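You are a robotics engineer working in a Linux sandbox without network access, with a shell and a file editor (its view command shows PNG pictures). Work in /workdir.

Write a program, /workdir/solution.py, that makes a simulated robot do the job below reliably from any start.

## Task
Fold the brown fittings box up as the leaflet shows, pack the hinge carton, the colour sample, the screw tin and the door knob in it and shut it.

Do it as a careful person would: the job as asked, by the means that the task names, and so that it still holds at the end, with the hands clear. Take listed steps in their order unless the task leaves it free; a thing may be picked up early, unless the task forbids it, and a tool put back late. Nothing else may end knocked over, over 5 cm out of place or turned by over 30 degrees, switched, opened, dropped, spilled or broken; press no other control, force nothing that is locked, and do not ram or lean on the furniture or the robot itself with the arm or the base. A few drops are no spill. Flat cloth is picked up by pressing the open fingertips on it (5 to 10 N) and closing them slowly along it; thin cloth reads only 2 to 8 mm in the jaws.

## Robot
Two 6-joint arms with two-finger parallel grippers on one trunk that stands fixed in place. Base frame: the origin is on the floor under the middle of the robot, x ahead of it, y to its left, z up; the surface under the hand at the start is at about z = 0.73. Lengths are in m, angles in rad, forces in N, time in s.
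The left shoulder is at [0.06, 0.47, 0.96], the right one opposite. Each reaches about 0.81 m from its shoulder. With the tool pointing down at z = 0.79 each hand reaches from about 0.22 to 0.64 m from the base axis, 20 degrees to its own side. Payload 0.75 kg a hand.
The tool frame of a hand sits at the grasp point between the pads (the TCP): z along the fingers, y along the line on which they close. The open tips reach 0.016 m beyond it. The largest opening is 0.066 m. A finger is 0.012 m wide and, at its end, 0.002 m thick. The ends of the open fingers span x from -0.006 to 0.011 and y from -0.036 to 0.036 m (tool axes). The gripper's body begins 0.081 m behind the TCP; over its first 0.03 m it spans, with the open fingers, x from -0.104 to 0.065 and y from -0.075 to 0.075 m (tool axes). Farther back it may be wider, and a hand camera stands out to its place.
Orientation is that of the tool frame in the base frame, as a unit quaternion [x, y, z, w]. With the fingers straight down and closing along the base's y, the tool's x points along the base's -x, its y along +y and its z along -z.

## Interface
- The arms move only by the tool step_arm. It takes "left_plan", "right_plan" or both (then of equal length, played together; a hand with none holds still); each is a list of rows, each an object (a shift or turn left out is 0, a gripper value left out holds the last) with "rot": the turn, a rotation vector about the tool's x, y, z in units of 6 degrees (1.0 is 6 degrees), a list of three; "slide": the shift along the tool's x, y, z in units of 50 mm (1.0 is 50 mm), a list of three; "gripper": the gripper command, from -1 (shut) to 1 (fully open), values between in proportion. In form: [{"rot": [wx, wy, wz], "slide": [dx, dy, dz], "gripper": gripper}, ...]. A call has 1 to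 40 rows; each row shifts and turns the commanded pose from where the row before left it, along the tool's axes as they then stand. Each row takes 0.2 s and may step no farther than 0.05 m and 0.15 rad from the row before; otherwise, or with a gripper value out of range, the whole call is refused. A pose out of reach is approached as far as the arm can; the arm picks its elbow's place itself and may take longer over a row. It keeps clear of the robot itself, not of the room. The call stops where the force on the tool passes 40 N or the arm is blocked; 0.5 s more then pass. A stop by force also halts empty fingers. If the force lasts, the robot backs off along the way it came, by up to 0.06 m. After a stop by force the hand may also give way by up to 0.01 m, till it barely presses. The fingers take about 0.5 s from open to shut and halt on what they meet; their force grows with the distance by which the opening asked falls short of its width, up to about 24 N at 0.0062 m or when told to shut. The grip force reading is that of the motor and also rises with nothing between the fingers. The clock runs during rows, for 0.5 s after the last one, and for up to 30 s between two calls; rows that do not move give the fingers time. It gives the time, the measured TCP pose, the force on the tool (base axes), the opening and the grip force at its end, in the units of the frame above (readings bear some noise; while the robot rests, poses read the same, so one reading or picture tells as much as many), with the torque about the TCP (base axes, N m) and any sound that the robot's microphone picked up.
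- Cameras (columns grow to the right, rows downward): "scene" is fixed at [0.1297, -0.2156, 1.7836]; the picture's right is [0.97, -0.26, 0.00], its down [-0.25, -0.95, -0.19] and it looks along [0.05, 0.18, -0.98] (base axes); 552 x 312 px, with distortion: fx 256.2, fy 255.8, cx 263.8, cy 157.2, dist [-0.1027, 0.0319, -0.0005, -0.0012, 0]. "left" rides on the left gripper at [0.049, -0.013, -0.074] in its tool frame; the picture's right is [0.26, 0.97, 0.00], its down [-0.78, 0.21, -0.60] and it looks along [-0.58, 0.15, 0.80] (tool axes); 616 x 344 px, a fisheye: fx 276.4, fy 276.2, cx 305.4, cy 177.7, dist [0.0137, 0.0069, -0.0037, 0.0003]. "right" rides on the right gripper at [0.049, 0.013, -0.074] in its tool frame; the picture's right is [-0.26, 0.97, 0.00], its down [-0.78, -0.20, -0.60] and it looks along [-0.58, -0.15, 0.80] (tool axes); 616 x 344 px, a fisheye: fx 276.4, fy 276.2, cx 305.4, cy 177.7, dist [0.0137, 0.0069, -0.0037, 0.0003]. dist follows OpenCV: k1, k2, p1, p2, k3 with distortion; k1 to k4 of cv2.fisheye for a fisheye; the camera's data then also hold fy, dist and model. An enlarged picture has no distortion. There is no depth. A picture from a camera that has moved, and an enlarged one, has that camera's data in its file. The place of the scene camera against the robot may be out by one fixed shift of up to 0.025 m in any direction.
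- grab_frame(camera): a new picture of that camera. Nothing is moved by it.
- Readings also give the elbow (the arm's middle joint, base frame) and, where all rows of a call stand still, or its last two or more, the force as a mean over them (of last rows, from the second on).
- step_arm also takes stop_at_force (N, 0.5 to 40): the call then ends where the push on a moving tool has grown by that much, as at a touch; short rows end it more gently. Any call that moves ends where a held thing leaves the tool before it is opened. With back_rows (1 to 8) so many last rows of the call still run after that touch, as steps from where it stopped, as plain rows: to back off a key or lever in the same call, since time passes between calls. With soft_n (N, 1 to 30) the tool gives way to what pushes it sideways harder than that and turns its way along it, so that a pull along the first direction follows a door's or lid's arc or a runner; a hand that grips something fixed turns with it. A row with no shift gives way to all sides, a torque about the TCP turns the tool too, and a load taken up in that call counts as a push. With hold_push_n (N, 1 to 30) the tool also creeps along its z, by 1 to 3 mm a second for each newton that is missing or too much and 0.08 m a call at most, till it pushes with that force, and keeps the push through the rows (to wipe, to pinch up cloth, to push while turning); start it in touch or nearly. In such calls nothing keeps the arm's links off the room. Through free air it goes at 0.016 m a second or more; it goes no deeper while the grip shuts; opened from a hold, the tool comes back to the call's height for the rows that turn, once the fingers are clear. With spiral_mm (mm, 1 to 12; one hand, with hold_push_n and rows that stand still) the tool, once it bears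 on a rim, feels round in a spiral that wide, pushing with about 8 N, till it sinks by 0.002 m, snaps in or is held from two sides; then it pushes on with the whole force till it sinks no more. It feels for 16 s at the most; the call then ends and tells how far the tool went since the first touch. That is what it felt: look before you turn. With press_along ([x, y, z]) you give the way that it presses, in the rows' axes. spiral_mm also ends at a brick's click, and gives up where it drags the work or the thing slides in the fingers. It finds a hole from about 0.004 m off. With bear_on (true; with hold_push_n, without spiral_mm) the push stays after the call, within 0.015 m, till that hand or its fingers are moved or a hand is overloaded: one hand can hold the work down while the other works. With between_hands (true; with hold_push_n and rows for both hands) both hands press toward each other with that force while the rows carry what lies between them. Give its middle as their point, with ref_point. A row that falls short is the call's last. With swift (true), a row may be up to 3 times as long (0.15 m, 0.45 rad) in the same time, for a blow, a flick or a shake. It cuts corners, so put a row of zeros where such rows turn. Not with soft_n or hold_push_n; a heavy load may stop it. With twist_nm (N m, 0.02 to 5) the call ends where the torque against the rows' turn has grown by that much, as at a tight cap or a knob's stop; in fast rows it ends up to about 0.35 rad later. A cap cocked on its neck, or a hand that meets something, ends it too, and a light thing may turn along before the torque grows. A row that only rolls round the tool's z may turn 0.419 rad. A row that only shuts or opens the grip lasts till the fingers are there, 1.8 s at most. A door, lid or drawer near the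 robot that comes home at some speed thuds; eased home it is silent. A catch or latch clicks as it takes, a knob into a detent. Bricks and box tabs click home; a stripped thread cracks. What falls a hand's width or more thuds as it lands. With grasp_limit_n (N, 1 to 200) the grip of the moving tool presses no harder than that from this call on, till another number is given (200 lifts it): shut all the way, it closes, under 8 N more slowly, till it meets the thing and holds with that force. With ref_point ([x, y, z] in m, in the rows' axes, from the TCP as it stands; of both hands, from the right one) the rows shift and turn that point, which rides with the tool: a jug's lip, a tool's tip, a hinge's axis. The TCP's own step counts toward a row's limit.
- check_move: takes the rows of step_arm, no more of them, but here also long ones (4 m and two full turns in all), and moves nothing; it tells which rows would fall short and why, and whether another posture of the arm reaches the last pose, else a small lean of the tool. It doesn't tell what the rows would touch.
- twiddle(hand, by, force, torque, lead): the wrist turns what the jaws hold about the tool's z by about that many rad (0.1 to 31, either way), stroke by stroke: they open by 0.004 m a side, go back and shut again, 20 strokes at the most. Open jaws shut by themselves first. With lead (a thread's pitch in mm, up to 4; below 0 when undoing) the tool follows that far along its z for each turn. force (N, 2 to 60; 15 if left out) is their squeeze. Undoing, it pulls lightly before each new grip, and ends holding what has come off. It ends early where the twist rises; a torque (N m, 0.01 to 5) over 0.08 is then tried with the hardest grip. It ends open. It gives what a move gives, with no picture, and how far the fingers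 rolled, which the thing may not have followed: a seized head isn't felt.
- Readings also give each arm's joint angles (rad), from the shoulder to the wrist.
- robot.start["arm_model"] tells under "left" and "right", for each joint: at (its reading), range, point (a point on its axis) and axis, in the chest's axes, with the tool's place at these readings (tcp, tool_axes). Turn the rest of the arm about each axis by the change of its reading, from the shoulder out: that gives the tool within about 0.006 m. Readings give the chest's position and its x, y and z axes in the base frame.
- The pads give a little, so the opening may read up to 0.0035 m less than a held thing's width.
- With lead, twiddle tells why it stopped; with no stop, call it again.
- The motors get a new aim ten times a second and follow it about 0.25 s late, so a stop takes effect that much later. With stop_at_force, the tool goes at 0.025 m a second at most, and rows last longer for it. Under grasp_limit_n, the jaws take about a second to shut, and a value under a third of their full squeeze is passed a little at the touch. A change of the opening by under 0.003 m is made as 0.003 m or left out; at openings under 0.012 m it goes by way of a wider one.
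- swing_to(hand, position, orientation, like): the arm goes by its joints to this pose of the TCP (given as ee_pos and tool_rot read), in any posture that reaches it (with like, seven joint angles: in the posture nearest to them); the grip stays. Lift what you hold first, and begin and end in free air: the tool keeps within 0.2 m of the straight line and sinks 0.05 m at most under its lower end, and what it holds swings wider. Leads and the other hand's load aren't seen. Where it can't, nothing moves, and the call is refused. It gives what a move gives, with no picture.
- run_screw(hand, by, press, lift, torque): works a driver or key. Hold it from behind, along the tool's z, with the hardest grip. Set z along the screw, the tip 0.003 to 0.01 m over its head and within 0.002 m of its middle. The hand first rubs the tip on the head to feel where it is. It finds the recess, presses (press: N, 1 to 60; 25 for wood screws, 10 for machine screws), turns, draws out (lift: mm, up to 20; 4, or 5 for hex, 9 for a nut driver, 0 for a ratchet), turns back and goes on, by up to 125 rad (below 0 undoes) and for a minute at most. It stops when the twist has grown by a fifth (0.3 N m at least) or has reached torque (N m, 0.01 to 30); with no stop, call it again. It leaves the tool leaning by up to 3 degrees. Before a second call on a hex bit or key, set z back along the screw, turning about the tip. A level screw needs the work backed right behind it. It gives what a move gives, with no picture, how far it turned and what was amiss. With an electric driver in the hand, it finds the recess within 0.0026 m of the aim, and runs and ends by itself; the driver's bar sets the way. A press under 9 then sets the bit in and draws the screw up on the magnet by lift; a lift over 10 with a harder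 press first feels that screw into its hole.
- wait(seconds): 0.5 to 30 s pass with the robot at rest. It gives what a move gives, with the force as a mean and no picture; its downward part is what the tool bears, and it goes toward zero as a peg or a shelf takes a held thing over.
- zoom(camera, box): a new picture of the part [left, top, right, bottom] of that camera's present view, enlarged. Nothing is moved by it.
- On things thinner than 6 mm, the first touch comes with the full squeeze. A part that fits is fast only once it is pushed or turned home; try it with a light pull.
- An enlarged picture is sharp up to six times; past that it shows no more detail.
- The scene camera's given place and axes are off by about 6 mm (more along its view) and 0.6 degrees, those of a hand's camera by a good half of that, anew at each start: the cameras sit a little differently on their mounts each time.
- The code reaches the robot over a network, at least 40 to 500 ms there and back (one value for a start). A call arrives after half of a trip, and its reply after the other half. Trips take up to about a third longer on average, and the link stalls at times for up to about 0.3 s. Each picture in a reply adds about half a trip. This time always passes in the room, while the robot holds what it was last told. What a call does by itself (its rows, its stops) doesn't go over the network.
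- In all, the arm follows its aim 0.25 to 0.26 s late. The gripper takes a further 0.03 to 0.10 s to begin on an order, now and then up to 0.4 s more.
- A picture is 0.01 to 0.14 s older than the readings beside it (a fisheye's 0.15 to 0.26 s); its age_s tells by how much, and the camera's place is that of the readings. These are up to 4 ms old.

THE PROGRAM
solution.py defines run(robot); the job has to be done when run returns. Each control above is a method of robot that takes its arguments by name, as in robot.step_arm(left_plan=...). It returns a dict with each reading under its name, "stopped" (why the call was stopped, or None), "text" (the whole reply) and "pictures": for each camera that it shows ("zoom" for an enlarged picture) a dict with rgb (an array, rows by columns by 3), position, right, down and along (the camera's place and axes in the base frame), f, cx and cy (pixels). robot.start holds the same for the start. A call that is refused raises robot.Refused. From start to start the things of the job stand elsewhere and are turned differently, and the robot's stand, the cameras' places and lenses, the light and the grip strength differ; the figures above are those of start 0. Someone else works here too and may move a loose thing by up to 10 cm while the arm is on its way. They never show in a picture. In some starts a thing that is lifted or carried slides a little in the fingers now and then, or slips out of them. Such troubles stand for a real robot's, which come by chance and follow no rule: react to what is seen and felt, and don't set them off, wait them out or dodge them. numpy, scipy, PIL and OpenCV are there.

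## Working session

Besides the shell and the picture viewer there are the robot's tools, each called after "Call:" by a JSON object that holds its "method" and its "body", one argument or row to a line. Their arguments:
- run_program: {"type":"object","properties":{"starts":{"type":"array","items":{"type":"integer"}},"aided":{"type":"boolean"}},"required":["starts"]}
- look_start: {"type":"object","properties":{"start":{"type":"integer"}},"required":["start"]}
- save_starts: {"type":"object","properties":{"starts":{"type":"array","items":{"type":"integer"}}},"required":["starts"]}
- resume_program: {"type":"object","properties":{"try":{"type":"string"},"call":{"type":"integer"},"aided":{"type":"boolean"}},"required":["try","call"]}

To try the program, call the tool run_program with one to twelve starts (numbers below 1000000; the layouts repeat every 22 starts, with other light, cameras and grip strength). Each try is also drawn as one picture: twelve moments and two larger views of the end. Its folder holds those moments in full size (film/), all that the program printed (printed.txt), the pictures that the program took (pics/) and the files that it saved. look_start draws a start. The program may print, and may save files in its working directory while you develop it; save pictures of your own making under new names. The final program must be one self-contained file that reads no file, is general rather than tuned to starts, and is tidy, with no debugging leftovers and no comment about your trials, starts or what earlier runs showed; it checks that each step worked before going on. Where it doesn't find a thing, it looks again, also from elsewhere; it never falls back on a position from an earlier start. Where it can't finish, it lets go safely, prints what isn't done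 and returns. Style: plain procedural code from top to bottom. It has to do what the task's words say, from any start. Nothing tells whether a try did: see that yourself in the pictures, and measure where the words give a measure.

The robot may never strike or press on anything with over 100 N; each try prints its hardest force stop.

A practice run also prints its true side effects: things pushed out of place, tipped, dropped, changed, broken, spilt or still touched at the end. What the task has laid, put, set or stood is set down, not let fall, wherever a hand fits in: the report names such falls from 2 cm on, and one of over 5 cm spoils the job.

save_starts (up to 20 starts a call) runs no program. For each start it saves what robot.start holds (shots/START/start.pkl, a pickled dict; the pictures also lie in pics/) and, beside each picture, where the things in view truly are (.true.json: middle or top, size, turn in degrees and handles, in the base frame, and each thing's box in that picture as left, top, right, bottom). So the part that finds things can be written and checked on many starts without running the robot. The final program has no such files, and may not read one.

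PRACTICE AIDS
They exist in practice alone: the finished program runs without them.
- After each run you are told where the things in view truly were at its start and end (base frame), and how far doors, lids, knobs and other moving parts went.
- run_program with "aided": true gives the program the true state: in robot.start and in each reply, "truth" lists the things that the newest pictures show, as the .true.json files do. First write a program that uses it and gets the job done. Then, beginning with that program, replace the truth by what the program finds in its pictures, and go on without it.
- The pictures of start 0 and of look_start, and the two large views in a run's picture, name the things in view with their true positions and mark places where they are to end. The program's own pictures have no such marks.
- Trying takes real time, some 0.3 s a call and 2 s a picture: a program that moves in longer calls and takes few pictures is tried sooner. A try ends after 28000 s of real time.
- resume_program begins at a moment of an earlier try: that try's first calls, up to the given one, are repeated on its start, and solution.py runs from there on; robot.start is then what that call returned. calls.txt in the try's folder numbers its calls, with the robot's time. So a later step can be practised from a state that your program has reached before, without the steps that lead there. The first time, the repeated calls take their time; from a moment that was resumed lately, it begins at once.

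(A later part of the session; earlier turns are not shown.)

Call:
{"method": "run_program", "body": {
  "starts": [232,233,234,235,236,237,238,239,240,241,245,248]
}}

```text
start 232: the program ran to its end; ended at 1496 s after 967 calls; force stops 0; side effects: none; picture: runs/107_start232/film.png
truly, at the start (base frame, m): brown fittings box middle [0.429, -0.101, 0.731], turned 149.0 degrees; hinge carton middle [0.587, -0.526, 0.741], turned -83.0 degrees; brown fittings box inside top [0.428, -0.102, 0.733], turned 149.0 degrees; colour sample middle [0.411, -0.476, 0.739], turned -148.0 degrees; screw tin middle [0.41, 0.239, 0.74], turned -109.0 degrees; door knob middle [0.564, 0.251, 0.741], turned 51.0 degrees; brown fittings box right front ear middle [0.388, 0.056, 0.731], turned to -0.0 degrees (shut 90.0, open 0.0); brown fittings box right side middle [0.329, -0.039, 0.731], turned to 0.0 degrees (shut 90.0, open 0.0); brown fittings box front wall middle [0.487, -0.005, 0.731], turned to -0.0 degrees (shut 90.0, open 0.0); brown fittings box wall top middle [0.502, 0.02, 0.731], turned to -0.0 degrees (shut 90.0, open 0.0); brown fittings box inner wall middle [0.517, 0.044, 0.731], turned to -0.0 degrees (shut 90.0, open 0.0); brown fittings box right back ear middle [0.271, -0.135, 0.731], turned to 0.0 degrees (shut 90.0, open 0.0); brown fittings box lid middle [0.314, -0.288, 0.731], turned to 0.0 degrees (shut 90.0, open 0.0); brown fittings box left lid wing middle [0.404, -0.346, 0.731], turned to 0.0 degrees (shut 90.0, open 0.0); brown fittings box back wall middle [0.37, -0.196, 0.731], turned to -0.0 degrees (shut 90.0, open 0.0); brown fittings box left back ear middle [0.47, -0.257, 0.731], turned to 0.0 degrees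 (shut 90.0, open 0.0)
truly, at the end (base frame, m): brown fittings box middle [0.392, 0.05, 0.731], turned -178.0 degrees; brown fittings box inside top [0.392, 0.048, 0.733], turned -178.0 degrees; brown fittings box wall top middle [0.389, 0.133, 0.783], turned to 82.4 degrees (shut 90.0, open 0.0); brown fittings box back wall middle [0.394, -0.038, 0.757], turned to 87.6 degrees (shut 90.0, open 0.0); brown fittings box front wall middle [0.389, 0.136, 0.757], turned to 89.5 degrees (shut 90.0, open 0.0); brown fittings box inner wall middle [0.389, 0.129, 0.758], turned to 96.8 degrees (shut 90.0, open 0.0); brown fittings box lid flap middle [0.39, 0.125, 0.759], turned to 86.5 degrees (shut 90.0, open 0.0); brown fittings box lid middle [0.392, 0.043, 0.781], turned to 93.3 degrees (shut 90.0, open 0.0); brown fittings box right lid wing middle [0.306, 0.043, 0.761], turned to 92.3 degrees (shut 90.0, open 0.0); brown fittings box right side middle [0.3, 0.047, 0.757], turned to 89.9 degrees (shut 90.0, open 0.0); brown fittings box left lid wing middle [0.477, 0.048, 0.761], turned to 94.1 degrees (shut 90.0, open 0.0); brown fittings box left side middle [0.483, 0.052, 0.757], turned to 89.9 degrees (shut 90.0, open 0.0); leaflet middle [0.732, -0.033, 0.863], turned -87.0 degrees
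truly, parts that move: brown fittings box right front ear turns from 90 (shut) to 0 (open) degrees: -0 at the start, -41.4 to 150.1 on the way, 89.6 at the end; brown fittings box right side turns from 90 (shut) to 0 (open) degrees: 0 at the start, 0 to 150 on the way, 89.9 at the end; brown fittings box front wall turns from 90 (shut) to 0 (open) degrees: -0 at the start, -0 to 90.5 on the way, 89.5 at the end; brown fittings box wall top turns from 90 (shut) to 0 (open) degrees: -0 at the start, -0 to 97.6 on the way, 82.4 at the end; brown fittings box inner wall turns from 90 (shut) to 0 (open) degrees: -0 at the start, -0 to 109.4 on the way, 96.8 at the end; brown fittings box right back ear turns from 90 (shut) to 0 (open) degrees: 0 at the start, -41.4 to 150.8 on the way, 89.5 at the end; brown fittings box lid turns from 90 (shut) to 0 (open) degrees: 0 at the start, -7.8 to 93.3 on the way, 93.3 at the end; brown fittings box left lid wing turns from 90 (shut) to 0 (open) degrees: 0 at the start, 0 to 161.9 on the way, 94.1 at the end
the colour sample is not where it was; looking again
a move was stopped: stopped in row 5 (right hand): the held thing left the tool; the commanded pose is now the measured one; looking again

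start 233: the program ran to its end; ended at 1351 s after 989 calls; force stops 0; side effects: none; picture: runs/107_start233/film.png
truly, at the start (base frame, m): brown fittings box middle [0.387, 0.058, 0.731], turned -166.0 degrees; hinge carton middle [0.615, -0.352, 0.741], turned -7.0 degrees; brown fittings box inside top [0.388, 0.056, 0.733], turned -166.0 degrees; colour sample middle [0.284, -0.324, 0.739], turned -117.0 degrees; screw tin middle [0.318, 0.322, 0.74], turned -111.0 degrees; door knob middle [0.635, 0.336, 0.741], turned -99.0 degrees; brown fittings box right lid wing middle [0.338, -0.184, 0.731], turned to 0.0 degrees (shut 90.0, open 0.0); brown fittings box right back ear middle [0.301, -0.079, 0.731], turned to 0.0 degrees (shut 90.0, open 0.0); brown fittings box lid middle [0.441, -0.155, 0.731], turned to 0.0 degrees (shut 90.0, open 0.0); brown fittings box back wall middle [0.414, -0.051, 0.731], turned to -0.0 degrees (shut 90.0, open 0.0); brown fittings box right front ear middle [0.246, 0.139, 0.731], turned to -0.0 degrees (shut 90.0, open 0.0); brown fittings box right side middle [0.274, 0.029, 0.731], turned to 0.0 degrees (shut 90.0, open 0.0); brown fittings box front wall middle [0.36, 0.167, 0.731], turned to -0.0 degrees (shut 90.0, open 0.0); brown fittings box wall top middle [0.353, 0.195, 0.731], turned to -0.0 degrees (shut 90.0, open 0.0); brown fittings box lid flap middle [0.465, -0.254, 0.731], turned to 0.0 degrees (shut 90.0, open 0.0); brown fittings box inner wall middle [0.346, 0.222, 0.731], turned to -0.0 degrees (shut 90.0, open 0.0)
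truly, at the end (base frame, m): brown fittings box wall top middle [0.39, 0.117, 0.783], turned to 84.0 degrees (shut 90.0, open 0.0); brown fittings box back wall middle [0.399, -0.054, 0.757], turned to 87.7 degrees (shut 90.0, open 0.0); brown fittings box front wall middle [0.39, 0.12, 0.757], turned to 89.5 degrees (shut 90.0, open 0.0); brown fittings box right back ear middle [0.336, -0.053, 0.757], turned to 89.5 degrees (shut 90.0, open 0.0); brown fittings box inner wall middle [0.39, 0.113, 0.758], turned to 95.2 degrees (shut 90.0, open 0.0); brown fittings box lid flap middle [0.391, 0.109, 0.755], turned to 85.1 degrees (shut 90.0, open 0.0); brown fittings box lid middle [0.395, 0.026, 0.779], turned to 94.6 degrees (shut 90.0, open 0.0); brown fittings box right lid wing middle [0.309, 0.025, 0.759], turned to 93.5 degrees (shut 90.0, open 0.0); brown fittings box right side middle [0.303, 0.029, 0.757], turned to 89.9 degrees (shut 90.0, open 0.0); brown fittings box left lid wing middle [0.481, 0.033, 0.759], turned to 92.5 degrees (shut 90.0, open 0.0); brown fittings box left side middle [0.486, 0.038, 0.757], turned to 90.9 degrees (shut 90.0, open 0.0); leaflet middle [0.729, -0.005, 0.863], turned -79.0 degrees; concealed hinge middle [0.325, -0.615, 0.752], turned -90.0 degrees; concealed hinge middle [0.445, -0.615, 0.752], turned -90.0 degrees; hinge holder middle [0.383, -0.615, 0.742], turned -90.0 degrees
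truly, parts that move: brown fittings box right lid wing turns from 90 (shut) to 0 (open) degrees: 0 at the start, 0 to 163.1 on the way, 93.5 at the end; brown fittings box right back ear turns from 90 (shut) to 0 (open) degrees: 0 at the start, -43.1 to 150 on the way, 89.5 at the end; brown fittings box lid turns from 90 (shut) to 0 (open) degrees: 0 at the start, -7.2 to 94.6 on the way, 94.6 at the end; brown fittings box back wall turns from 90 (shut) to 0 (open) degrees: -0 at the start, -0.5 to 90.5 on the way, 87.7 at the end; brown fittings box right front ear turns from 90 (shut) to 0 (open) degrees: -0 at the start, -43.2 to 150.1 on the way, 89.6 at the end; brown fittings box right side turns from 90 (shut) to 0 (open) degrees: 0 at the start, 0 to 150.5 on the way, 89.9 at the end; brown fittings box front wall turns from 90 (shut) to 0 (open) degrees: -0 at the start, -0 to 90.5 on the way, 89.5 at the end; brown fittings box wall top turns from 90 (shut) to 0 (open) degrees: -0 at the start, -0 to 97.5 on the way, 84 at the end
the lid does not come over; looking again

start 234: the program ran to its end; ended at 1254 s after 889 calls; force stops 0; side effects: none; picture: runs/107_start234/film.png
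truly, at the start (base frame, m): brown fittings box middle [0.472, -0.04, 0.731], turned 8.0 degrees; hinge carton middle [0.4, -0.347, 0.741], turned -176.0 degrees; brown fittings box inside top [0.472, -0.038, 0.733], turned 8.0 degrees; colour sample middle [0.408, -0.491, 0.739], turned -162.0 degrees; screw tin middle [0.644, 0.297, 0.74], turned 150.0 degrees; door knob middle [0.441, 0.34, 0.741], turned -84.0 degrees; brown fittings box left back ear middle [0.341, 0.054, 0.731], turned to 0.0 degrees (shut 90.0, open 0.0); brown fittings box left lid wing middle [0.335, 0.165, 0.731], turned to 0.0 degrees (shut 90.0, open 0.0); brown fittings box back wall middle [0.457, 0.071, 0.731], turned to -0.0 degrees (shut 90.0, open 0.0); brown fittings box lid middle [0.442, 0.177, 0.731], turned to 0.0 degrees (shut 90.0, open 0.0); brown fittings box left side middle [0.356, -0.056, 0.731], turned to 0.0 degrees (shut 90.0, open 0.0); brown fittings box lid flap middle [0.427, 0.279, 0.731], turned to 0.0 degrees (shut 90.0, open 0.0); brown fittings box left front ear middle [0.372, -0.168, 0.731], turned to -0.0 degrees (shut 90.0, open 0.0); brown fittings box right back ear middle [0.573, 0.087, 0.731], turned to 0.0 degrees (shut 90.0, open 0.0); brown fittings box right lid wing middle [0.547, 0.195, 0.731], turned to 0.0 degrees (shut 90.0, open 0.0); brown fittings box inner wall middle [0.496, -0.208, 0.731], turned to -0.0 degrees (shut 90.0, open 0.0)
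truly, at the end (base frame, m): brown fittings box middle [0.396, -0.048, 0.731], turned -3.0 degrees; brown fittings box inside top [0.396, -0.046, 0.733], turned -3.0 degrees; brown fittings box wall top middle [0.392, -0.131, 0.783], turned to 82.4 degrees (shut 90.0, open 0.0); brown fittings box back wall middle [0.4, 0.04, 0.757], turned to 87.7 degrees (shut 90.0, open 0.0); brown fittings box front wall middle [0.392, -0.134, 0.757], turned to 89.5 degrees (shut 90.0, open 0.0); brown fittings box inner wall middle [0.392, -0.127, 0.758], turned to 96.7 degrees (shut 90.0, open 0.0); brown fittings box lid flap middle [0.392, -0.123, 0.755], turned to 85.2 degrees (shut 90.0, open 0.0); brown fittings box lid middle [0.396, -0.04, 0.779], turned to 94.6 degrees (shut 90.0, open 0.0); brown fittings box left lid wing middle [0.311, -0.039, 0.759], turned to 95.0 degrees (shut 90.0, open 0.0); brown fittings box left side middle [0.305, -0.043, 0.757], turned to 90.0 degrees (shut 90.0, open 0.0); brown fittings box right lid wing middle [0.483, -0.047, 0.759], turned to 90.4 degrees (shut 90.0, open 0.0); brown fittings box right side middle [0.487, -0.052, 0.757], turned to 91.4 degrees (shut 90.0, open 0.0); concealed hinge middle [0.426, -0.665, 0.752], turned -90.0 degrees; hinge holder middle [0.483, -0.665, 0.742], turned -90.0 degrees; concealed hinge middle [0.546, -0.665, 0.752], turned -90.0 degrees
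truly, parts that move: brown fittings box left back ear turns from 90 (shut) to 0 (open) degrees: 0 at the start, -61 to 150.4 on the way, 89.5 at the end; brown fittings box left lid wing turns from 90 (shut) to 0 (open) degrees: 0 at the start, -0.2 to 164 on the way, 95 at the end; brown fittings box back wall turns from 90 (shut) to 0 (open) degrees: -0 at the start, -0.2 to 90.5 on the way, 87.7 at the end; brown fittings box lid turns from 90 (shut) to 0 (open) degrees: 0 at the start, -10.1 to 94.6 on the way, 94.6 at the end; brown fittings box left side turns from 90 (shut) to 0 (open) degrees: 0 at the start, -0.3 to 155.3 on the way, 90 at the end; brown fittings box lid flap turns from 90 (shut) to 0 (open) degrees: 0 at the start, -23.8 to 111.6 on the way, 85.2 at the end; brown fittings box left front ear turns from 90 (shut) to 0 (open) degrees: -0 at the start, -61 to 149.5 on the way, 89.6 at the end; brown fittings box right back ear turns from 90 (shut) to 0 (open) degrees: 0 at the start, -61.9 to 153.4 on the way, 89.8 at the end

start 235: the program ran to its end; ended at 1430 s after 918 calls; force stops 0; side effects: none; picture: runs/107_start235/film.png
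truly, at the start (base frame, m): brown fittings box middle [0.398, 0.07, 0.731], turned -17.0 degrees; hinge carton middle [0.493, -0.29, 0.741], turned 0.0 degrees; brown fittings box inside top [0.398, 0.072, 0.733], turned -17.0 degrees; colour sample middle [0.373, -0.345, 0.739], turned -113.0 degrees; screw tin middle [0.429, 0.47, 0.74], turned -33.0 degrees; door knob middle [0.279, 0.425, 0.741], turned 146.0 degrees; brown fittings box lid middle [0.463, 0.279, 0.731], turned to 0.0 degrees (shut 90.0, open 0.0); brown fittings box left lid wing middle [0.362, 0.314, 0.731], turned to 0.0 degrees (shut 90.0, open 0.0); brown fittings box lid flap middle [0.494, 0.377, 0.731], turned to 0.0 degrees (shut 90.0, open 0.0); brown fittings box back wall middle [0.431, 0.177, 0.731], turned to -0.0 degrees (shut 90.0, open 0.0); brown fittings box left back ear middle [0.32, 0.212, 0.731], turned to 0.0 degrees (shut 90.0, open 0.0); brown fittings box right lid wing middle [0.566, 0.251, 0.731], turned to 0.0 degrees (shut 90.0, open 0.0); brown fittings box inner wall middle [0.347, -0.092, 0.731], turned to -0.0 degrees (shut 90.0, open 0.0); brown fittings box right back ear middle [0.543, 0.142, 0.731], turned to 0.0 degrees (shut 90.0, open 0.0); brown fittings box wall top middle [0.356, -0.065, 0.731], turned to -0.0 degrees (shut 90.0, open 0.0); brown fittings box front wall middle [0.365, -0.037, 0.731], turned to -0.0 degrees (shut 90.0, open 0.0)
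truly, at the end (base frame, m): brown fittings box middle [0.39, -0.051, 0.731], turned -2.0 degrees; brown fittings box wall top middle [0.387, -0.134, 0.783], turned to 86.1 degrees (shut 90.0, open 0.0); brown fittings box front wall middle [0.387, -0.137, 0.757], turned to 89.5 degrees (shut 90.0, open 0.0); brown fittings box back wall middle [0.393, 0.037, 0.757], turned to 87.6 degrees (shut 90.0, open 0.0); brown fittings box inner wall middle [0.388, -0.13, 0.758], turned to 93.1 degrees (shut 90.0, open 0.0); brown fittings box left front ear middle [0.325, -0.132, 0.757], turned to 89.6 degrees (shut 90.0, open 0.0); brown fittings box lid flap middle [0.388, -0.126, 0.756], turned to 85.4 degrees (shut 90.0, open 0.0); brown fittings box lid middle [0.39, -0.044, 0.78], turned to 94.3 degrees (shut 90.0, open 0.0); concealed hinge middle [0.326, -0.515, 0.752], turned -90.0 degrees; hinge holder middle [0.383, -0.515, 0.742], turned -90.0 degrees; concealed hinge middle [0.446, -0.515, 0.752], turned -90.0 degrees; brown fittings box left lid wing middle [0.305, -0.043, 0.76], turned to 93.6 degrees (shut 90.0, open 0.0); brown fittings box left side middle [0.299, -0.048, 0.757], turned to 89.9 degrees (shut 90.0, open 0.0); brown fittings box right lid wing middle [0.477, -0.049, 0.76], turned to 92.1 degrees (shut 90.0, open 0.0); brown fittings box right side middle [0.482, -0.054, 0.757], turned to 90.1 degrees (shut 90.0, open 0.0); leaflet middle [0.683, 0.013, 0.863], turned -106.0 degrees
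truly, parts that move: brown fittings box lid turns from 90 (shut) to 0 (open) degrees: 0 at the start, -7.6 to 94.3 on the way, 94.3 at the end; brown fittings box left lid wing turns from 90 (shut) to 0 (open) degrees: 0 at the start, 0 to 162.5 on the way, 93.6 at the end; brown fittings box lid flap turns from 90 (shut) to 0 (open) degrees: 0 at the start, -21.4 to 116.1 on the way, 85.4 at the end; brown fittings box back wall turns from 90 (shut) to 0 (open) degrees: -0 at the start, -2.6 to 90.5 on the way, 87.6 at the end; brown fittings box left back ear turns from 90 (shut) to 0 (open) degrees: 0 at the start, -41.1 to 150.1 on the way, 89.5 at the end; brown fittings box right lid wing turns from 90 (shut) to 0 (open) degrees: 0 at the start, 0 to 160.2 on the way, 92.1 at the end; brown fittings box inner wall turns from 90 (shut) to 0 (open) degrees: -0 at the start, -0 to 108.9 on the way, 93.1 at the end; brown fittings box right back ear turns from 90 (shut) to 0 (open) degrees: 0 at the start, -48.7 to 151.6 on the way, 89.5 at the end

start 236: the program ran to its end; ended at 1604 s after 1036 calls; force stops 0; side effects: none; picture: runs/107_start236/film.png
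truly, at the start (base frame, m): brown fittings box middle [0.444, 0.048, 0.731], turned 179.0 degrees; hinge carton middle [0.316, -0.281, 0.741], turned -166.0 degrees; brown fittings box inside top [0.444, 0.046, 0.733], turned 179.0 degrees; colour sample middle [0.359, -0.386, 0.739], turned 152.0 degrees; screw tin middle [0.326, 0.383, 0.74], turned -176.0 degrees; door knob middle [0.423, 0.372, 0.741], turned -70.0 degrees; brown fittings box right back ear middle [0.326, -0.063, 0.731], turned to 0.0 degrees (shut 90.0, open 0.0); brown fittings box right lid wing middle [0.335, -0.174, 0.731], turned to 0.0 degrees (shut 90.0, open 0.0); brown fittings box back wall middle [0.443, -0.065, 0.731], turned to -0.0 degrees (shut 90.0, open 0.0); brown fittings box right side middle [0.327, 0.049, 0.731], turned to 0.0 degrees (shut 90.0, open 0.0); brown fittings box lid middle [0.442, -0.172, 0.731], turned to 0.0 degrees (shut 90.0, open 0.0); brown fittings box right front ear middle [0.328, 0.161, 0.731], turned to -0.0 degrees (shut 90.0, open 0.0); brown fittings box left back ear middle [0.56, -0.065, 0.731], turned to 0.0 degrees (shut 90.0, open 0.0); brown fittings box inner wall middle [0.445, 0.217, 0.731], turned to -0.0 degrees (shut 90.0, open 0.0); brown fittings box lid flap middle [0.441, -0.274, 0.731], turned to 0.0 degrees (shut 90.0, open 0.0); brown fittings box wall top middle [0.445, 0.189, 0.731], turned to -0.0 degrees (shut 90.0, open 0.0)
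truly, at the end (base frame, m): brown fittings box middle [0.388, 0.056, 0.731], turned -178.0 degrees; brown fittings box inside top [0.388, 0.054, 0.733], turned -178.0 degrees; brown fittings box wall top middle [0.384, 0.139, 0.783], turned to 85.6 degrees (shut 90.0, open 0.0); brown fittings box front wall middle [0.384, 0.143, 0.757], turned to 89.5 degrees (shut 90.0, open 0.0); brown fittings box back wall middle [0.391, -0.032, 0.757], turned to 87.7 degrees (shut 90.0, open 0.0); brown fittings box inner wall middle [0.385, 0.136, 0.758], turned to 93.6 degrees (shut 90.0, open 0.0); brown fittings box lid flap middle [0.385, 0.131, 0.755], turned to 85.1 degrees (shut 90.0, open 0.0); brown fittings box lid middle [0.388, 0.049, 0.779], turned to 94.6 degrees (shut 90.0, open 0.0); brown fittings box right lid wing middle [0.301, 0.048, 0.759], turned to 91.9 degrees (shut 90.0, open 0.0); brown fittings box right side middle [0.296, 0.053, 0.757], turned to 89.8 degrees (shut 90.0, open 0.0); brown fittings box left lid wing middle [0.473, 0.055, 0.759], turned to 94.5 degrees (shut 90.0, open 0.0); brown fittings box left side middle [0.479, 0.059, 0.757], turned to 89.7 degrees (shut 90.0, open 0.0); leaflet middle [0.745, -0.117, 0.863], turned -105.0 degrees; concealed hinge middle [0.375, -0.615, 0.752], turned -90.0 degrees
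truly, parts that move: brown fittings box right back ear turns from 90 (shut) to 0 (open) degrees: 0 at the start, -36.1 to 149.6 on the way, 89.5 at the end; brown fittings box right lid wing turns from 90 (shut) to 0 (open) degrees: 0 at the start, -0.6 to 158.7 on the way, 91.9 at the end; brown fittings box back wall turns from 90 (shut) to 0 (open) degrees: -0 at the start, -0.8 to 90.5 on the way, 87.7 at the end; brown fittings box right side turns from 90 (shut) to 0 (open) degrees: 0 at the start, 0 to 148.7 on the way, 89.8 at the end; brown fittings box lid turns from 90 (shut) to 0 (open) degrees: 0 at the start, -10.3 to 94.6 on the way, 94.6 at the end; brown fittings box right front ear turns from 90 (shut) to 0 (open) degrees: -0 at the start, -36.2 to 149.9 on the way, 89.6 at the end; brown fittings box left back ear turns from 90 (shut) to 0 (open) degrees: 0 at the start, -30.3 to 151.8 on the way, 89.5 at the end; brown fittings box inner wall turns from 90 (shut) to 0 (open) degrees: -0 at the start, -0 to 110 on the way, 93.6 at the end

start 237: the program ran to its end; ended at 1292 s after 996 calls; force stops 0; side effects: none; picture: runs/107_start237/film.png
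truly, at the start (base frame, m): brown fittings box middle [0.45, 0.001, 0.731], turned 2.0 degrees; hinge carton middle [0.543, -0.343, 0.741], turned -22.0 degrees; brown fittings box inside top [0.45, 0.002, 0.733], turned 2.0 degrees; colour sample middle [0.399, -0.352, 0.739], turned -62.0 degrees; screw tin middle [0.363, 0.417, 0.74], turned 93.0 degrees; door knob middle [0.479, 0.399, 0.741], turned -15.0 degrees; brown fittings box left front ear middle [0.338, -0.116, 0.731], turned to -0.0 degrees (shut 90.0, open 0.0); brown fittings box wall top middle [0.456, -0.14, 0.731], turned to -0.0 degrees (shut 90.0, open 0.0); brown fittings box front wall middle [0.455, -0.111, 0.731], turned to -0.0 degrees (shut 90.0, open 0.0); brown fittings box left side middle [0.333, -0.004, 0.731], turned to 0.0 degrees (shut 90.0, open 0.0); brown fittings box inner wall middle [0.457, -0.169, 0.731], turned to -0.0 degrees (shut 90.0, open 0.0); brown fittings box left lid wing middle [0.335, 0.219, 0.731], turned to 0.0 degrees (shut 90.0, open 0.0); brown fittings box lid middle [0.442, 0.22, 0.731], turned to 0.0 degrees (shut 90.0, open 0.0); brown fittings box left back ear middle [0.329, 0.108, 0.731], turned to 0.0 degrees (shut 90.0, open 0.0); brown fittings box back wall middle [0.446, 0.113, 0.731], turned to -0.0 degrees (shut 90.0, open 0.0); brown fittings box lid flap middle [0.438, 0.322, 0.731], turned to 0.0 degrees (shut 90.0, open 0.0)
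truly, at the end (base frame, m): brown fittings box middle [0.394, -0.042, 0.731], turned -2.0 degrees; brown fittings box wall top middle [0.391, -0.126, 0.783], turned to 85.1 degrees (shut 90.0, open 0.0); brown fittings box front wall middle [0.391, -0.129, 0.757], turned to 89.5 degrees (shut 90.0, open 0.0); brown fittings box inner wall middle [0.391, -0.122, 0.758], turned to 94.1 degrees (shut 90.0, open 0.0); brown fittings box back wall middle [0.397, 0.045, 0.757], turned to 87.6 degrees (shut 90.0, open 0.0); brown fittings box lid flap middle [0.391, -0.117, 0.758], turned to 86.2 degrees (shut 90.0, open 0.0); brown fittings box left back ear middle [0.334, 0.044, 0.757], turned to 89.5 degrees (shut 90.0, open 0.0); brown fittings box lid middle [0.394, -0.035, 0.781], turned to 93.6 degrees (shut 90.0, open 0.0); brown fittings box left lid wing middle [0.31, -0.035, 0.761], turned to 97.0 degrees (shut 90.0, open 0.0); brown fittings box left side middle [0.303, -0.039, 0.757], turned to 89.9 degrees (shut 90.0, open 0.0); brown fittings box right lid wing middle [0.479, -0.042, 0.761], turned to 96.1 degrees (shut 90.0, open 0.0); brown fittings box right side middle [0.486, -0.046, 0.757], turned to 89.8 degrees (shut 90.0, open 0.0); concealed hinge middle [0.425, -0.565, 0.752], turned -90.0 degrees; hinge holder middle [0.483, -0.565, 0.742], turned -90.0 degrees; concealed hinge middle [0.545, -0.565, 0.752], turned -90.0 degrees; leaflet middle [0.749, 0.108, 0.863], turned -95.0 degrees
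truly, parts that move: brown fittings box left front ear turns from 90 (shut) to 0 (open) degrees: -0 at the start, -68.3 to 149.7 on the way, 89.6 at the end; brown fittings box wall top turns from 90 (shut) to 0 (open) degrees: -0 at the start, -0 to 97.6 on the way, 85.1 at the end; brown fittings box front wall turns from 90 (shut) to 0 (open) degrees: -0 at the start, -0 to 90.5 on the way, 89.5 at the end; brown fittings box left side turns from 90 (shut) to 0 (open) degrees: 0 at the start, -1 to 157.4 on the way, 89.9 at the end; brown fittings box inner wall turns from 90 (shut) to 0 (open) degrees: -0 at the start, -0 to 108.6 on the way, 94.1 at the end; brown fittings box left lid wing turns from 90 (shut) to 0 (open) degrees: 0 at the start, 0 to 161.1 on the way, 97 at the end; brown fittings box lid turns from 90 (shut) to 0 (open) degrees: 0 at the start, -8 to 93.6 on the way, 93.6 at the end; brown fittings box left back ear turns from 90 (shut) to 0 (open) degrees: 0 at the start, -68.2 to 150.2 on the way, 89.5 at the end

start 238: the program ran to its end; ended at 1439 s after 880 calls; force stops 0; side effects: none; picture: runs/107_start238/film.png
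truly, at the start (base frame, m): brown fittings box middle [0.389, -0.012, 0.731], turned -178.0 degrees; hinge carton middle [0.282, -0.553, 0.741], turned 124.0 degrees; brown fittings box inside top [0.389, -0.014, 0.733], turned -178.0 degrees; colour sample middle [0.344, -0.447, 0.739], turned 98.0 degrees; screw tin middle [0.621, 0.158, 0.74], turned -161.0 degrees; door knob middle [0.352, 0.238, 0.741], turned -169.0 degrees; brown fittings box lid middle [0.396, -0.231, 0.731], turned to 0.0 degrees (shut 90.0, open 0.0); brown fittings box lid flap middle [0.399, -0.334, 0.731], turned to 0.0 degrees (shut 90.0, open 0.0); brown fittings box right lid wing middle [0.289, -0.238, 0.731], turned to 0.0 degrees (shut 90.0, open 0.0); brown fittings box left lid wing middle [0.503, -0.231, 0.731], turned to 0.0 degrees (shut 90.0, open 0.0); brown fittings box back wall middle [0.393, -0.124, 0.731], turned to -0.0 degrees (shut 90.0, open 0.0); brown fittings box right back ear middle [0.276, -0.127, 0.731], turned to 0.0 degrees (shut 90.0, open 0.0); brown fittings box left back ear middle [0.51, -0.12, 0.731], turned to 0.0 degrees (shut 90.0, open 0.0); brown fittings box front wall middle [0.386, 0.1, 0.731], turned to -0.0 degrees (shut 90.0, open 0.0); brown fittings box wall top middle [0.385, 0.129, 0.731], turned to -0.0 degrees (shut 90.0, open 0.0); brown fittings box right front ear middle [0.269, 0.097, 0.731], turned to -0.0 degrees (shut 90.0, open 0.0)
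truly, at the end (base frame, m): brown fittings box middle [0.394, 0.048, 0.731], turned -176.0 degrees; brown fittings box inside top [0.394, 0.046, 0.733], turned -176.0 degrees; brown fittings box wall top middle [0.388, 0.131, 0.783], turned to 86.9 degrees (shut 90.0, open 0.0); brown fittings box back wall middle [0.4, -0.039, 0.757], turned to 88.5 degrees (shut 90.0, open 0.0); brown fittings box front wall middle [0.388, 0.134, 0.757], turned to 89.4 degrees (shut 90.0, open 0.0); brown fittings box inner wall middle [0.388, 0.127, 0.758], turned to 92.3 degrees (shut 90.0, open 0.0); brown fittings box lid flap middle [0.388, 0.123, 0.755], turned to 86.1 degrees (shut 90.0, open 0.0); brown fittings box lid middle [0.394, 0.041, 0.779], turned to 93.8 degrees (shut 90.0, open 0.0); brown fittings box right lid wing middle [0.308, 0.038, 0.759], turned to 93.1 degrees (shut 90.0, open 0.0); brown fittings box right side middle [0.302, 0.041, 0.757], turned to 89.9 degrees (shut 90.0, open 0.0); brown fittings box left lid wing middle [0.479, 0.05, 0.759], turned to 95.6 degrees (shut 90.0, open 0.0); brown fittings box left side middle [0.485, 0.054, 0.757], turned to 89.6 degrees (shut 90.0, open 0.0); leaflet middle [0.729, -0.166, 0.863], turned -97.0 degrees
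truly, parts that move: brown fittings box lid turns from 90 (shut) to 0 (open) degrees: 0 at the start, -9.2 to 93.8 on the way, 93.8 at the end; brown fittings box lid flap turns from 90 (shut) to 0 (open) degrees: 0 at the start, -19.6 to 115.4 on the way, 86.1 at the end; brown fittings box right lid wing turns from 90 (shut) to 0 (open) degrees: 0 at the start, -0.1 to 167.3 on the way, 93.1 at the end; brown fittings box left lid wing turns from 90 (shut) to 0 (open) degrees: 0 at the start, -0.3 to 162.5 on the way, 95.6 at the end; brown fittings box back wall turns from 90 (shut) to 0 (open) degrees: -0 at the start, -0.6 to 90.5 on the way, 88.5 at the end; brown fittings box right back ear turns from 90 (shut) to 0 (open) degrees: 0 at the start, -41 to 149.3 on the way, 89.5 at the end; brown fittings box left back ear turns from 90 (shut) to 0 (open) degrees: 0 at the start, -72.5 to 150.9 on the way, 89.5 at the end; brown fittings box front wall turns from 90 (shut) to 0 (open) degrees: -0 at the start, -0 to 90.5 on the way, 89.4 at the end

start 239: the program ran to its end; ended at 1242 s after 978 calls; force stops 0; side effects: none; picture: runs/107_start239/film.png
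truly, at the start (base frame, m): brown fittings box middle [0.435, 0.098, 0.731], turned -175.0 degrees; hinge carton middle [0.612, -0.325, 0.741], turned 136.0 degrees; brown fittings box inside top [0.436, 0.097, 0.733], turned -175.0 degrees; colour sample middle [0.377, -0.427, 0.739], turned -26.0 degrees; screw tin middle [0.292, 0.348, 0.74], turned -79.0 degrees; door knob middle [0.602, 0.325, 0.741], turned 171.0 degrees; brown fittings box front wall middle [0.425, 0.21, 0.731], turned to -0.0 degrees (shut 90.0, open 0.0); brown fittings box right front ear middle [0.308, 0.199, 0.731], turned to -0.0 degrees (shut 90.0, open 0.0); brown fittings box wall top middle [0.422, 0.239, 0.731], turned to -0.0 degrees (shut 90.0, open 0.0); brown fittings box inner wall middle [0.419, 0.267, 0.731], turned to -0.0 degrees (shut 90.0, open 0.0); brown fittings box right side middle [0.319, 0.087, 0.731], turned to 0.0 degrees (shut 90.0, open 0.0); brown fittings box left front ear middle [0.541, 0.221, 0.731], turned to -0.0 degrees (shut 90.0, open 0.0); brown fittings box left side middle [0.552, 0.109, 0.731], turned to 0.0 degrees (shut 90.0, open 0.0); brown fittings box right back ear middle [0.329, -0.024, 0.731], turned to 0.0 degrees (shut 90.0, open 0.0); brown fittings box back wall middle [0.446, -0.014, 0.731], turned to -0.0 degrees (shut 90.0, open 0.0); brown fittings box right lid wing middle [0.35, -0.133, 0.731], turned to 0.0 degrees (shut 90.0, open 0.0)
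truly, at the end (base frame, m): brown fittings box middle [0.389, 0.047, 0.731], turned -178.0 degrees; brown fittings box wall top middle [0.386, 0.13, 0.783], turned to 85.1 degrees (shut 90.0, open 0.0); brown fittings box front wall middle [0.386, 0.134, 0.757], turned to 89.5 degrees (shut 90.0, open 0.0); brown fittings box back wall middle [0.392, -0.041, 0.757], turned to 87.7 degrees (shut 90.0, open 0.0); brown fittings box inner wall middle [0.386, 0.126, 0.758], turned to 94.1 degrees (shut 90.0, open 0.0); brown fittings box right front ear middle [0.324, 0.128, 0.757], turned to 89.6 degrees (shut 90.0, open 0.0); brown fittings box right back ear middle [0.329, -0.039, 0.757], turned to 89.5 degrees (shut 90.0, open 0.0); brown fittings box lid flap middle [0.387, 0.122, 0.755], turned to 85.2 degrees (shut 90.0, open 0.0); brown fittings box lid middle [0.389, 0.04, 0.779], turned to 94.6 degrees (shut 90.0, open 0.0); brown fittings box right lid wing middle [0.305, 0.039, 0.759], turned to 98.8 degrees (shut 90.0, open 0.0); brown fittings box right side middle [0.298, 0.044, 0.757], turned to 89.9 degrees (shut 90.0, open 0.0); brown fittings box left lid wing middle [0.474, 0.045, 0.759], turned to 97.3 degrees (shut 90.0, open 0.0); brown fittings box left side middle [0.48, 0.05, 0.757], turned to 90.9 degrees (shut 90.0, open 0.0); concealed hinge middle [0.375, -0.565, 0.752], turned -90.0 degrees; hinge holder middle [0.433, -0.565, 0.742], turned -90.0 degrees; concealed hinge middle [0.495, -0.565, 0.752], turned -90.0 degrees
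truly, parts that move: brown fittings box front wall turns from 90 (shut) to 0 (open) degrees: -0 at the start, -0 to 90.5 on the way, 89.5 at the end; brown fittings box right front ear turns from 90 (shut) to 0 (open) degrees: -0 at the start, -40.8 to 150.5 on the way, 89.6 at the end; brown fittings box wall top turns from 90 (shut) to 0 (open) degrees: -0 at the start, -0 to 97.9 on the way, 85.1 at the end; brown fittings box inner wall turns from 90 (shut) to 0 (open) degrees: -0 at the start, -0 to 110.3 on the way, 94.1 at the end; brown fittings box right side turns from 90 (shut) to 0 (open) degrees: 0 at the start, 0 to 149.9 on the way, 89.9 at the end; brown fittings box left front ear turns from 90 (shut) to 0 (open) degrees: -0 at the start, -52.6 to 150.7 on the way, 89.6 at the end; brown fittings box left side turns from 90 (shut) to 0 (open) degrees: 0 at the start, 0 to 152.8 on the way, 90.9 at the end; brown fittings box right back ear turns from 90 (shut) to 0 (open) degrees: 0 at the start, -40.7 to 150.4 on the way, 89.5 at the end

start 240: the program ran to its end; ended at 1374 s after 909 calls; force stops 0; side effects: none; picture: runs/107_start240/film.png
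truly, at the start (base frame, m): brown fittings box middle [0.449, 0.007, 0.731], turned -163.0 degrees; hinge carton middle [0.446, -0.473, 0.741], turned 98.0 degrees; brown fittings box inside top [0.449, 0.006, 0.733], turned -163.0 degrees; colour sample middle [0.29, -0.23, 0.739], turned 146.0 degrees; screw tin middle [0.32, 0.297, 0.74], turned -141.0 degrees; door knob middle [0.407, 0.303, 0.741], turned 1.0 degrees; brown fittings box wall top middle [0.407, 0.142, 0.731], turned to -0.0 degrees (shut 90.0, open 0.0); brown fittings box inner wall middle [0.399, 0.169, 0.731], turned to -0.0 degrees (shut 90.0, open 0.0); brown fittings box front wall middle [0.416, 0.115, 0.731], turned to -0.0 degrees (shut 90.0, open 0.0); brown fittings box right front ear middle [0.304, 0.08, 0.731], turned to -0.0 degrees (shut 90.0, open 0.0); brown fittings box left front ear middle [0.528, 0.149, 0.731], turned to -0.0 degrees (shut 90.0, open 0.0); brown fittings box right side middle [0.337, -0.027, 0.731], turned to 0.0 degrees (shut 90.0, open 0.0); brown fittings box right back ear middle [0.369, -0.134, 0.731], turned to 0.0 degrees (shut 90.0, open 0.0); brown fittings box left side middle [0.561, 0.042, 0.731], turned to 0.0 degrees (shut 90.0, open 0.0); brown fittings box right lid wing middle [0.412, -0.237, 0.731], turned to 0.0 degrees (shut 90.0, open 0.0); brown fittings box back wall middle [0.482, -0.1, 0.731], turned to -0.0 degrees (shut 90.0, open 0.0)
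truly, at the end (base frame, m): brown fittings box middle [0.387, 0.05, 0.731], turned -178.0 degrees; brown fittings box wall top middle [0.384, 0.134, 0.783], turned to 87.1 degrees (shut 90.0, open 0.0); brown fittings box front wall middle [0.384, 0.137, 0.757], turned to 89.4 degrees (shut 90.0, open 0.0); brown fittings box back wall middle [0.39, -0.037, 0.757], turned to 87.6 degrees (shut 90.0, open 0.0); brown fittings box inner wall middle [0.384, 0.13, 0.758], turned to 92.1 degrees (shut 90.0, open 0.0); brown fittings box right back ear middle [0.327, -0.035, 0.757], turned to 89.5 degrees (shut 90.0, open 0.0); brown fittings box lid flap middle [0.384, 0.126, 0.758], turned to 86.1 degrees (shut 90.0, open 0.0); brown fittings box lid middle [0.387, 0.043, 0.781], turned to 93.6 degrees (shut 90.0, open 0.0); brown fittings box right lid wing middle [0.301, 0.043, 0.761], turned to 92.5 degrees (shut 90.0, open 0.0); brown fittings box right side middle [0.295, 0.047, 0.757], turned to 90.0 degrees (shut 90.0, open 0.0); brown fittings box left lid wing middle [0.471, 0.049, 0.761], turned to 99.6 degrees (shut 90.0, open 0.0); brown fittings box left side middle [0.478, 0.054, 0.757], turned to 90.2 degrees (shut 90.0, open 0.0); leaflet middle [0.722, 0.104, 0.863], turned -92.0 degrees; concealed hinge middle [0.325, -0.615, 0.752], turned -90.0 degrees
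truly, parts that move: brown fittings box wall top turns from 90 (shut) to 0 (open) degrees: -0 at the start, -0 to 97.8 on the way, 87.1 at the end; brown fittings box inner wall turns from 90 (shut) to 0 (open) degrees: -0 at the start, -0 to 108 on the way, 92.1 at the end; brown fittings box front wall turns from 90 (shut) to 0 (open) degrees: -0 at the start, -0 to 90.5 on the way, 89.4 at the end; brown fittings box right front ear turns from 90 (shut) to 0 (open) degrees: -0 at the start, -62 to 150 on the way, 89.6 at the end; brown fittings box left front ear turns from 90 (shut) to 0 (open) degrees: -0 at the start, -47.2 to 150.7 on the way, 89.6 at the end; brown fittings box right side turns from 90 (shut) to 0 (open) degrees: 0 at the start, 0 to 155.6 on the way, 90 at the end; brown fittings box right back ear turns from 90 (shut) to 0 (open) degrees: 0 at the start, -61.9 to 149.5 on the way, 89.5 at the end; brown fittings box left side turns from 90 (shut) to 0 (open) degrees: 0 at the start, 0 to 151.3 on the way, 90.2 at the end

start 241: the program ran to its end; ended at 1318 s after 996 calls; force stops 0; side effects: none; picture: runs/107_start241/film.png
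truly, at the start (base frame, m): brown fittings box middle [0.427, -0.13, 0.731], turned 11.0 degrees; hinge carton middle [0.299, -0.424, 0.741], turned 60.0 degrees; brown fittings box inside top [0.427, -0.128, 0.733], turned 11.0 degrees; colour sample middle [0.492, -0.596, 0.739], turned 87.0 degrees; screw tin middle [0.382, 0.292, 0.74], turned -176.0 degrees; door knob middle [0.24, 0.009, 0.741], turned 127.0 degrees; brown fittings box left back ear middle [0.291, -0.042, 0.731], turned to 0.0 degrees (shut 90.0, open 0.0); brown fittings box left lid wing middle [0.28, 0.068, 0.731], turned to 0.0 degrees (shut 90.0, open 0.0); brown fittings box back wall middle [0.405, -0.019, 0.731], turned to -0.0 degrees (shut 90.0, open 0.0); brown fittings box left side middle [0.312, -0.152, 0.731], turned to 0.0 degrees (shut 90.0, open 0.0); brown fittings box lid middle [0.385, 0.086, 0.731], turned to 0.0 degrees (shut 90.0, open 0.0); brown fittings box lid flap middle [0.365, 0.186, 0.731], turned to 0.0 degrees (shut 90.0, open 0.0); brown fittings box right back ear middle [0.52, 0.002, 0.731], turned to 0.0 degrees (shut 90.0, open 0.0); brown fittings box right lid wing middle [0.489, 0.109, 0.731], turned to 0.0 degrees (shut 90.0, open 0.0); brown fittings box left front ear middle [0.334, -0.262, 0.731], turned to -0.0 degrees (shut 90.0, open 0.0); brown fittings box right side middle [0.542, -0.107, 0.731], turned to 0.0 degrees (shut 90.0, open 0.0)
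truly, at the end (base frame, m): brown fittings box middle [0.398, -0.05, 0.731], turned -1.0 degrees; brown fittings box inside top [0.398, -0.048, 0.733], turned -1.0 degrees; brown fittings box wall top middle [0.396, -0.134, 0.783], turned to 86.7 degrees (shut 90.0, open 0.0); brown fittings box front wall middle [0.396, -0.137, 0.757], turned to 89.4 degrees (shut 90.0, open 0.0); brown fittings box back wall middle [0.4, 0.038, 0.757], turned to 87.7 degrees (shut 90.0, open 0.0); brown fittings box inner wall middle [0.396, -0.13, 0.758], turned to 92.5 degrees (shut 90.0, open 0.0); brown fittings box lid flap middle [0.396, -0.125, 0.755], turned to 85.1 degrees (shut 90.0, open 0.0); brown fittings box lid middle [0.398, -0.043, 0.779], turned to 94.6 degrees (shut 90.0, open 0.0); brown fittings box left lid wing middle [0.311, -0.043, 0.759], turned to 89.4 degrees (shut 90.0, open 0.0); brown fittings box left side middle [0.307, -0.048, 0.757], turned to 90.6 degrees (shut 90.0, open 0.0); brown fittings box right lid wing middle [0.484, -0.048, 0.759], turned to 93.9 degrees (shut 90.0, open 0.0); brown fittings box right side middle [0.49, -0.052, 0.757], turned to 89.7 degrees (shut 90.0, open 0.0); leaflet middle [0.71, -0.174, 0.863], turned -103.0 degrees
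truly, parts that move: brown fittings box left back ear turns from 90 (shut) to 0 (open) degrees: 0 at the start, -42.9 to 150 on the way, 89.5 at the end; brown fittings box left lid wing turns from 90 (shut) to 0 (open) degrees: 0 at the start, -0.7 to 155.7 on the way, 89.4 at the end; brown fittings box back wall turns from 90 (shut) to 0 (open) degrees: -0 at the start, -0.7 to 90.5 on the way, 87.7 at the end; brown fittings box left side turns from 90 (shut) to 0 (open) degrees: 0 at the start, 0 to 150.3 on the way, 90.6 at the end; brown fittings box lid turns from 90 (shut) to 0 (open) degrees: 0 at the start, -10.1 to 94.6 on the way, 94.6 at the end; brown fittings box lid flap turns from 90 (shut) to 0 (open) degrees: 0 at the start, -18.7 to 106.1 on the way, 85.1 at the end; brown fittings box right back ear turns from 90 (shut) to 0 (open) degrees: 0 at the start, -16.2 to 149.9 on the way, 89.5 at the end; brown fittings box right lid wing turns from 90 (shut) to 0 (open) degrees: 0 at the start, 0 to 164.9 on the way, 93.9 at the end

start 245: the program ran to its end; ended at 1283 s after 918 calls; force stops 0; side effects: none; picture: runs/107_start245/film.png
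truly, at the start (base frame, m): brown fittings box middle [0.47, 0.04, 0.731], turned 168.0 degrees; hinge carton middle [0.51, -0.357, 0.741], turned 154.0 degrees; brown fittings box inside top [0.469, 0.038, 0.733], turned 168.0 degrees; colour sample middle [0.391, -0.453, 0.739], turned -120.0 degrees; screw tin middle [0.437, 0.325, 0.74], turned -175.0 degrees; door knob middle [0.539, 0.379, 0.741], turned -131.0 degrees; brown fittings box right side middle [0.355, 0.065, 0.731], turned to 0.0 degrees (shut 90.0, open 0.0); brown fittings box right front ear middle [0.38, 0.175, 0.731], turned to -0.0 degrees (shut 90.0, open 0.0); brown fittings box right lid wing middle [0.318, -0.155, 0.731], turned to 0.0 degrees (shut 90.0, open 0.0); brown fittings box lid middle [0.423, -0.175, 0.731], turned to 0.0 degrees (shut 90.0, open 0.0); brown fittings box right back ear middle [0.331, -0.045, 0.731], turned to 0.0 degrees (shut 90.0, open 0.0); brown fittings box front wall middle [0.494, 0.149, 0.731], turned to -0.0 degrees (shut 90.0, open 0.0); brown fittings box lid flap middle [0.401, -0.275, 0.731], turned to 0.0 degrees (shut 90.0, open 0.0); brown fittings box back wall middle [0.446, -0.07, 0.731], turned to -0.0 degrees (shut 90.0, open 0.0); brown fittings box wall top middle [0.5, 0.177, 0.731], turned to -0.0 degrees (shut 90.0, open 0.0); brown fittings box inner wall middle [0.506, 0.205, 0.731], turned to -0.0 degrees (shut 90.0, open 0.0)
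truly, at the end (base frame, m): brown fittings box middle [0.402, 0.057, 0.731], turned -178.0 degrees; brown fittings box inside top [0.402, 0.055, 0.733], turned -178.0 degrees; brown fittings box wall top middle [0.399, 0.14, 0.783], turned to 86.2 degrees (shut 90.0, open 0.0); brown fittings box back wall middle [0.405, -0.031, 0.757], turned to 87.6 degrees (shut 90.0, open 0.0); brown fittings box front wall middle [0.399, 0.144, 0.757], turned to 89.5 degrees (shut 90.0, open 0.0); brown fittings box right back ear middle [0.342, -0.029, 0.757], turned to 89.5 degrees (shut 90.0, open 0.0); brown fittings box inner wall middle [0.399, 0.136, 0.758], turned to 93.0 degrees (shut 90.0, open 0.0); brown fittings box lid flap middle [0.399, 0.132, 0.758], turned to 86.2 degrees (shut 90.0, open 0.0); brown fittings box lid middle [0.402, 0.05, 0.781], turned to 93.5 degrees (shut 90.0, open 0.0); brown fittings box right lid wing middle [0.315, 0.05, 0.761], turned to 89.7 degrees (shut 90.0, open 0.0); brown fittings box right side middle [0.311, 0.054, 0.757], turned to 90.1 degrees (shut 90.0, open 0.0); brown fittings box left lid wing middle [0.488, 0.056, 0.761], turned to 94.6 degrees (shut 90.0, open 0.0); brown fittings box left side middle [0.493, 0.06, 0.757], turned to 91.0 degrees (shut 90.0, open 0.0); leaflet middle [0.822, -0.137, 0.863], turned -104.0 degrees
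truly, parts that move: brown fittings box right side turns from 90 (shut) to 0 (open) degrees: 0 at the start, 0 to 157.8 on the way, 90.1 at the end; brown fittings box right front ear turns from 90 (shut) to 0 (open) degrees: -0 at the start, -68.8 to 150.2 on the way, 89.6 at the end; brown fittings box right lid wing turns from 90 (shut) to 0 (open) degrees: 0 at the start, -0.2 to 156.5 on the way, 89.7 at the end; brown fittings box lid turns from 90 (shut) to 0 (open) degrees: 0 at the start, -10.7 to 93.5 on the way, 93.5 at the end; brown fittings box right back ear turns from 90 (shut) to 0 (open) degrees: 0 at the start, -68.8 to 149.6 on the way, 89.5 at the end; brown fittings box front wall turns from 90 (shut) to 0 (open) degrees: -0 at the start, -0 to 90.5 on the way, 89.5 at the end; brown fittings box lid flap turns from 90 (shut) to 0 (open) degrees: 0 at the start, -18.6 to 109.7 on the way, 86.2 at the end; brown fittings box back wall turns from 90 (shut) to 0 (open) degrees: -0 at the start, -0.9 to 90.5 on the way, 87.6 at the end
the hinge carton is not where it was; looking again

start 248: the program ran to its end; ended at 1481 s after 918 calls; force stops 0; side effects: none; picture: runs/107_start248/film.png
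truly, at the start (base frame, m): brown fittings box middle [0.47, -0.011, 0.731], turned 13.0 degrees; hinge carton middle [0.512, -0.386, 0.741], turned 114.0 degrees; brown fittings box inside top [0.469, -0.01, 0.733], turned 13.0 degrees; colour sample middle [0.38, -0.342, 0.739], turned -96.0 degrees; screw tin middle [0.292, 0.396, 0.74], turned -64.0 degrees; door knob middle [0.388, 0.434, 0.741], turned 66.0 degrees; brown fittings box lid middle [0.42, 0.202, 0.731], turned to 0.0 degrees (shut 90.0, open 0.0); brown fittings box left lid wing middle [0.315, 0.181, 0.731], turned to 0.0 degrees (shut 90.0, open 0.0); brown fittings box lid flap middle [0.397, 0.302, 0.731], turned to 0.0 degrees (shut 90.0, open 0.0); brown fittings box back wall middle [0.444, 0.098, 0.731], turned to -0.0 degrees (shut 90.0, open 0.0); brown fittings box right lid wing middle [0.523, 0.23, 0.731], turned to 0.0 degrees (shut 90.0, open 0.0); brown fittings box left back ear middle [0.33, 0.071, 0.731], turned to 0.0 degrees (shut 90.0, open 0.0); brown fittings box right back ear middle [0.558, 0.124, 0.731], turned to 0.0 degrees (shut 90.0, open 0.0); brown fittings box left front ear middle [0.381, -0.148, 0.731], turned to -0.0 degrees (shut 90.0, open 0.0); brown fittings box left side middle [0.356, -0.038, 0.731], turned to 0.0 degrees (shut 90.0, open 0.0); brown fittings box front wall middle [0.495, -0.121, 0.731], turned to -0.0 degrees (shut 90.0, open 0.0)
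truly, at the end (base frame, m): brown fittings box middle [0.39, -0.04, 0.731], turned -1.0 degrees; brown fittings box inside top [0.39, -0.039, 0.733], turned -1.0 degrees; brown fittings box wall top middle [0.389, -0.124, 0.783], turned to 84.8 degrees (shut 90.0, open 0.0); brown fittings box back wall middle [0.392, 0.047, 0.757], turned to 87.6 degrees (shut 90.0, open 0.0); brown fittings box front wall middle [0.389, -0.127, 0.757], turned to 89.5 degrees (shut 90.0, open 0.0); brown fittings box inner wall middle [0.389, -0.12, 0.758], turned to 94.4 degrees (shut 90.0, open 0.0); brown fittings box lid flap middle [0.389, -0.116, 0.755], turned to 85.2 degrees (shut 90.0, open 0.0); brown fittings box lid middle [0.391, -0.033, 0.779], turned to 94.6 degrees (shut 90.0, open 0.0); brown fittings box left lid wing middle [0.303, -0.034, 0.759], turned to 88.0 degrees (shut 90.0, open 0.0); brown fittings box left side middle [0.299, -0.039, 0.757], turned to 89.8 degrees (shut 90.0, open 0.0); brown fittings box right lid wing middle [0.477, -0.038, 0.759], turned to 91.1 degrees (shut 90.0, open 0.0); brown fittings box right side middle [0.481, -0.042, 0.757], turned to 91.2 degrees (shut 90.0, open 0.0); concealed hinge middle [0.325, -0.615, 0.752], turned -90.0 degrees; hinge holder middle [0.383, -0.615, 0.742], turned -90.0 degrees; concealed hinge middle [0.445, -0.615, 0.752], turned -90.0 degrees; leaflet middle [0.734, -0.081, 0.863], turned -86.0 degrees
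truly, parts that move: brown fittings box lid turns from 90 (shut) to 0 (open) degrees: 0 at the start, -9.3 to 94.6 on the way, 94.6 at the end; brown fittings box left lid wing turns from 90 (shut) to 0 (open) degrees: 0 at the start, 0 to 149.8 on the way, 88 at the end; brown fittings box lid flap turns from 90 (shut) to 0 (open) degrees: 0 at the start, -17.8 to 117.1 on the way, 85.2 at the end; brown fittings box back wall turns from 90 (shut) to 0 (open) degrees: -0 at the start, -0.6 to 90.5 on the way, 87.6 at the end; brown fittings box right lid wing turns from 90 (shut) to 0 (open) degrees: 0 at the start, 0 to 171.1 on the way, 91.1 at the end; brown fittings box left back ear turns from 90 (shut) to 0 (open) degrees: 0 at the start, -38.4 to 150 on the way, 89.5 at the end; brown fittings box right back ear turns from 90 (shut) to 0 (open) degrees: 0 at the start, -65.1 to 152.8 on the way, 89.5 at the end; brown fittings box left front ear turns from 90 (shut) to 0 (open) degrees: -0 at the start, -38.4 to 149.1 on the way, 89.6 at the end
```

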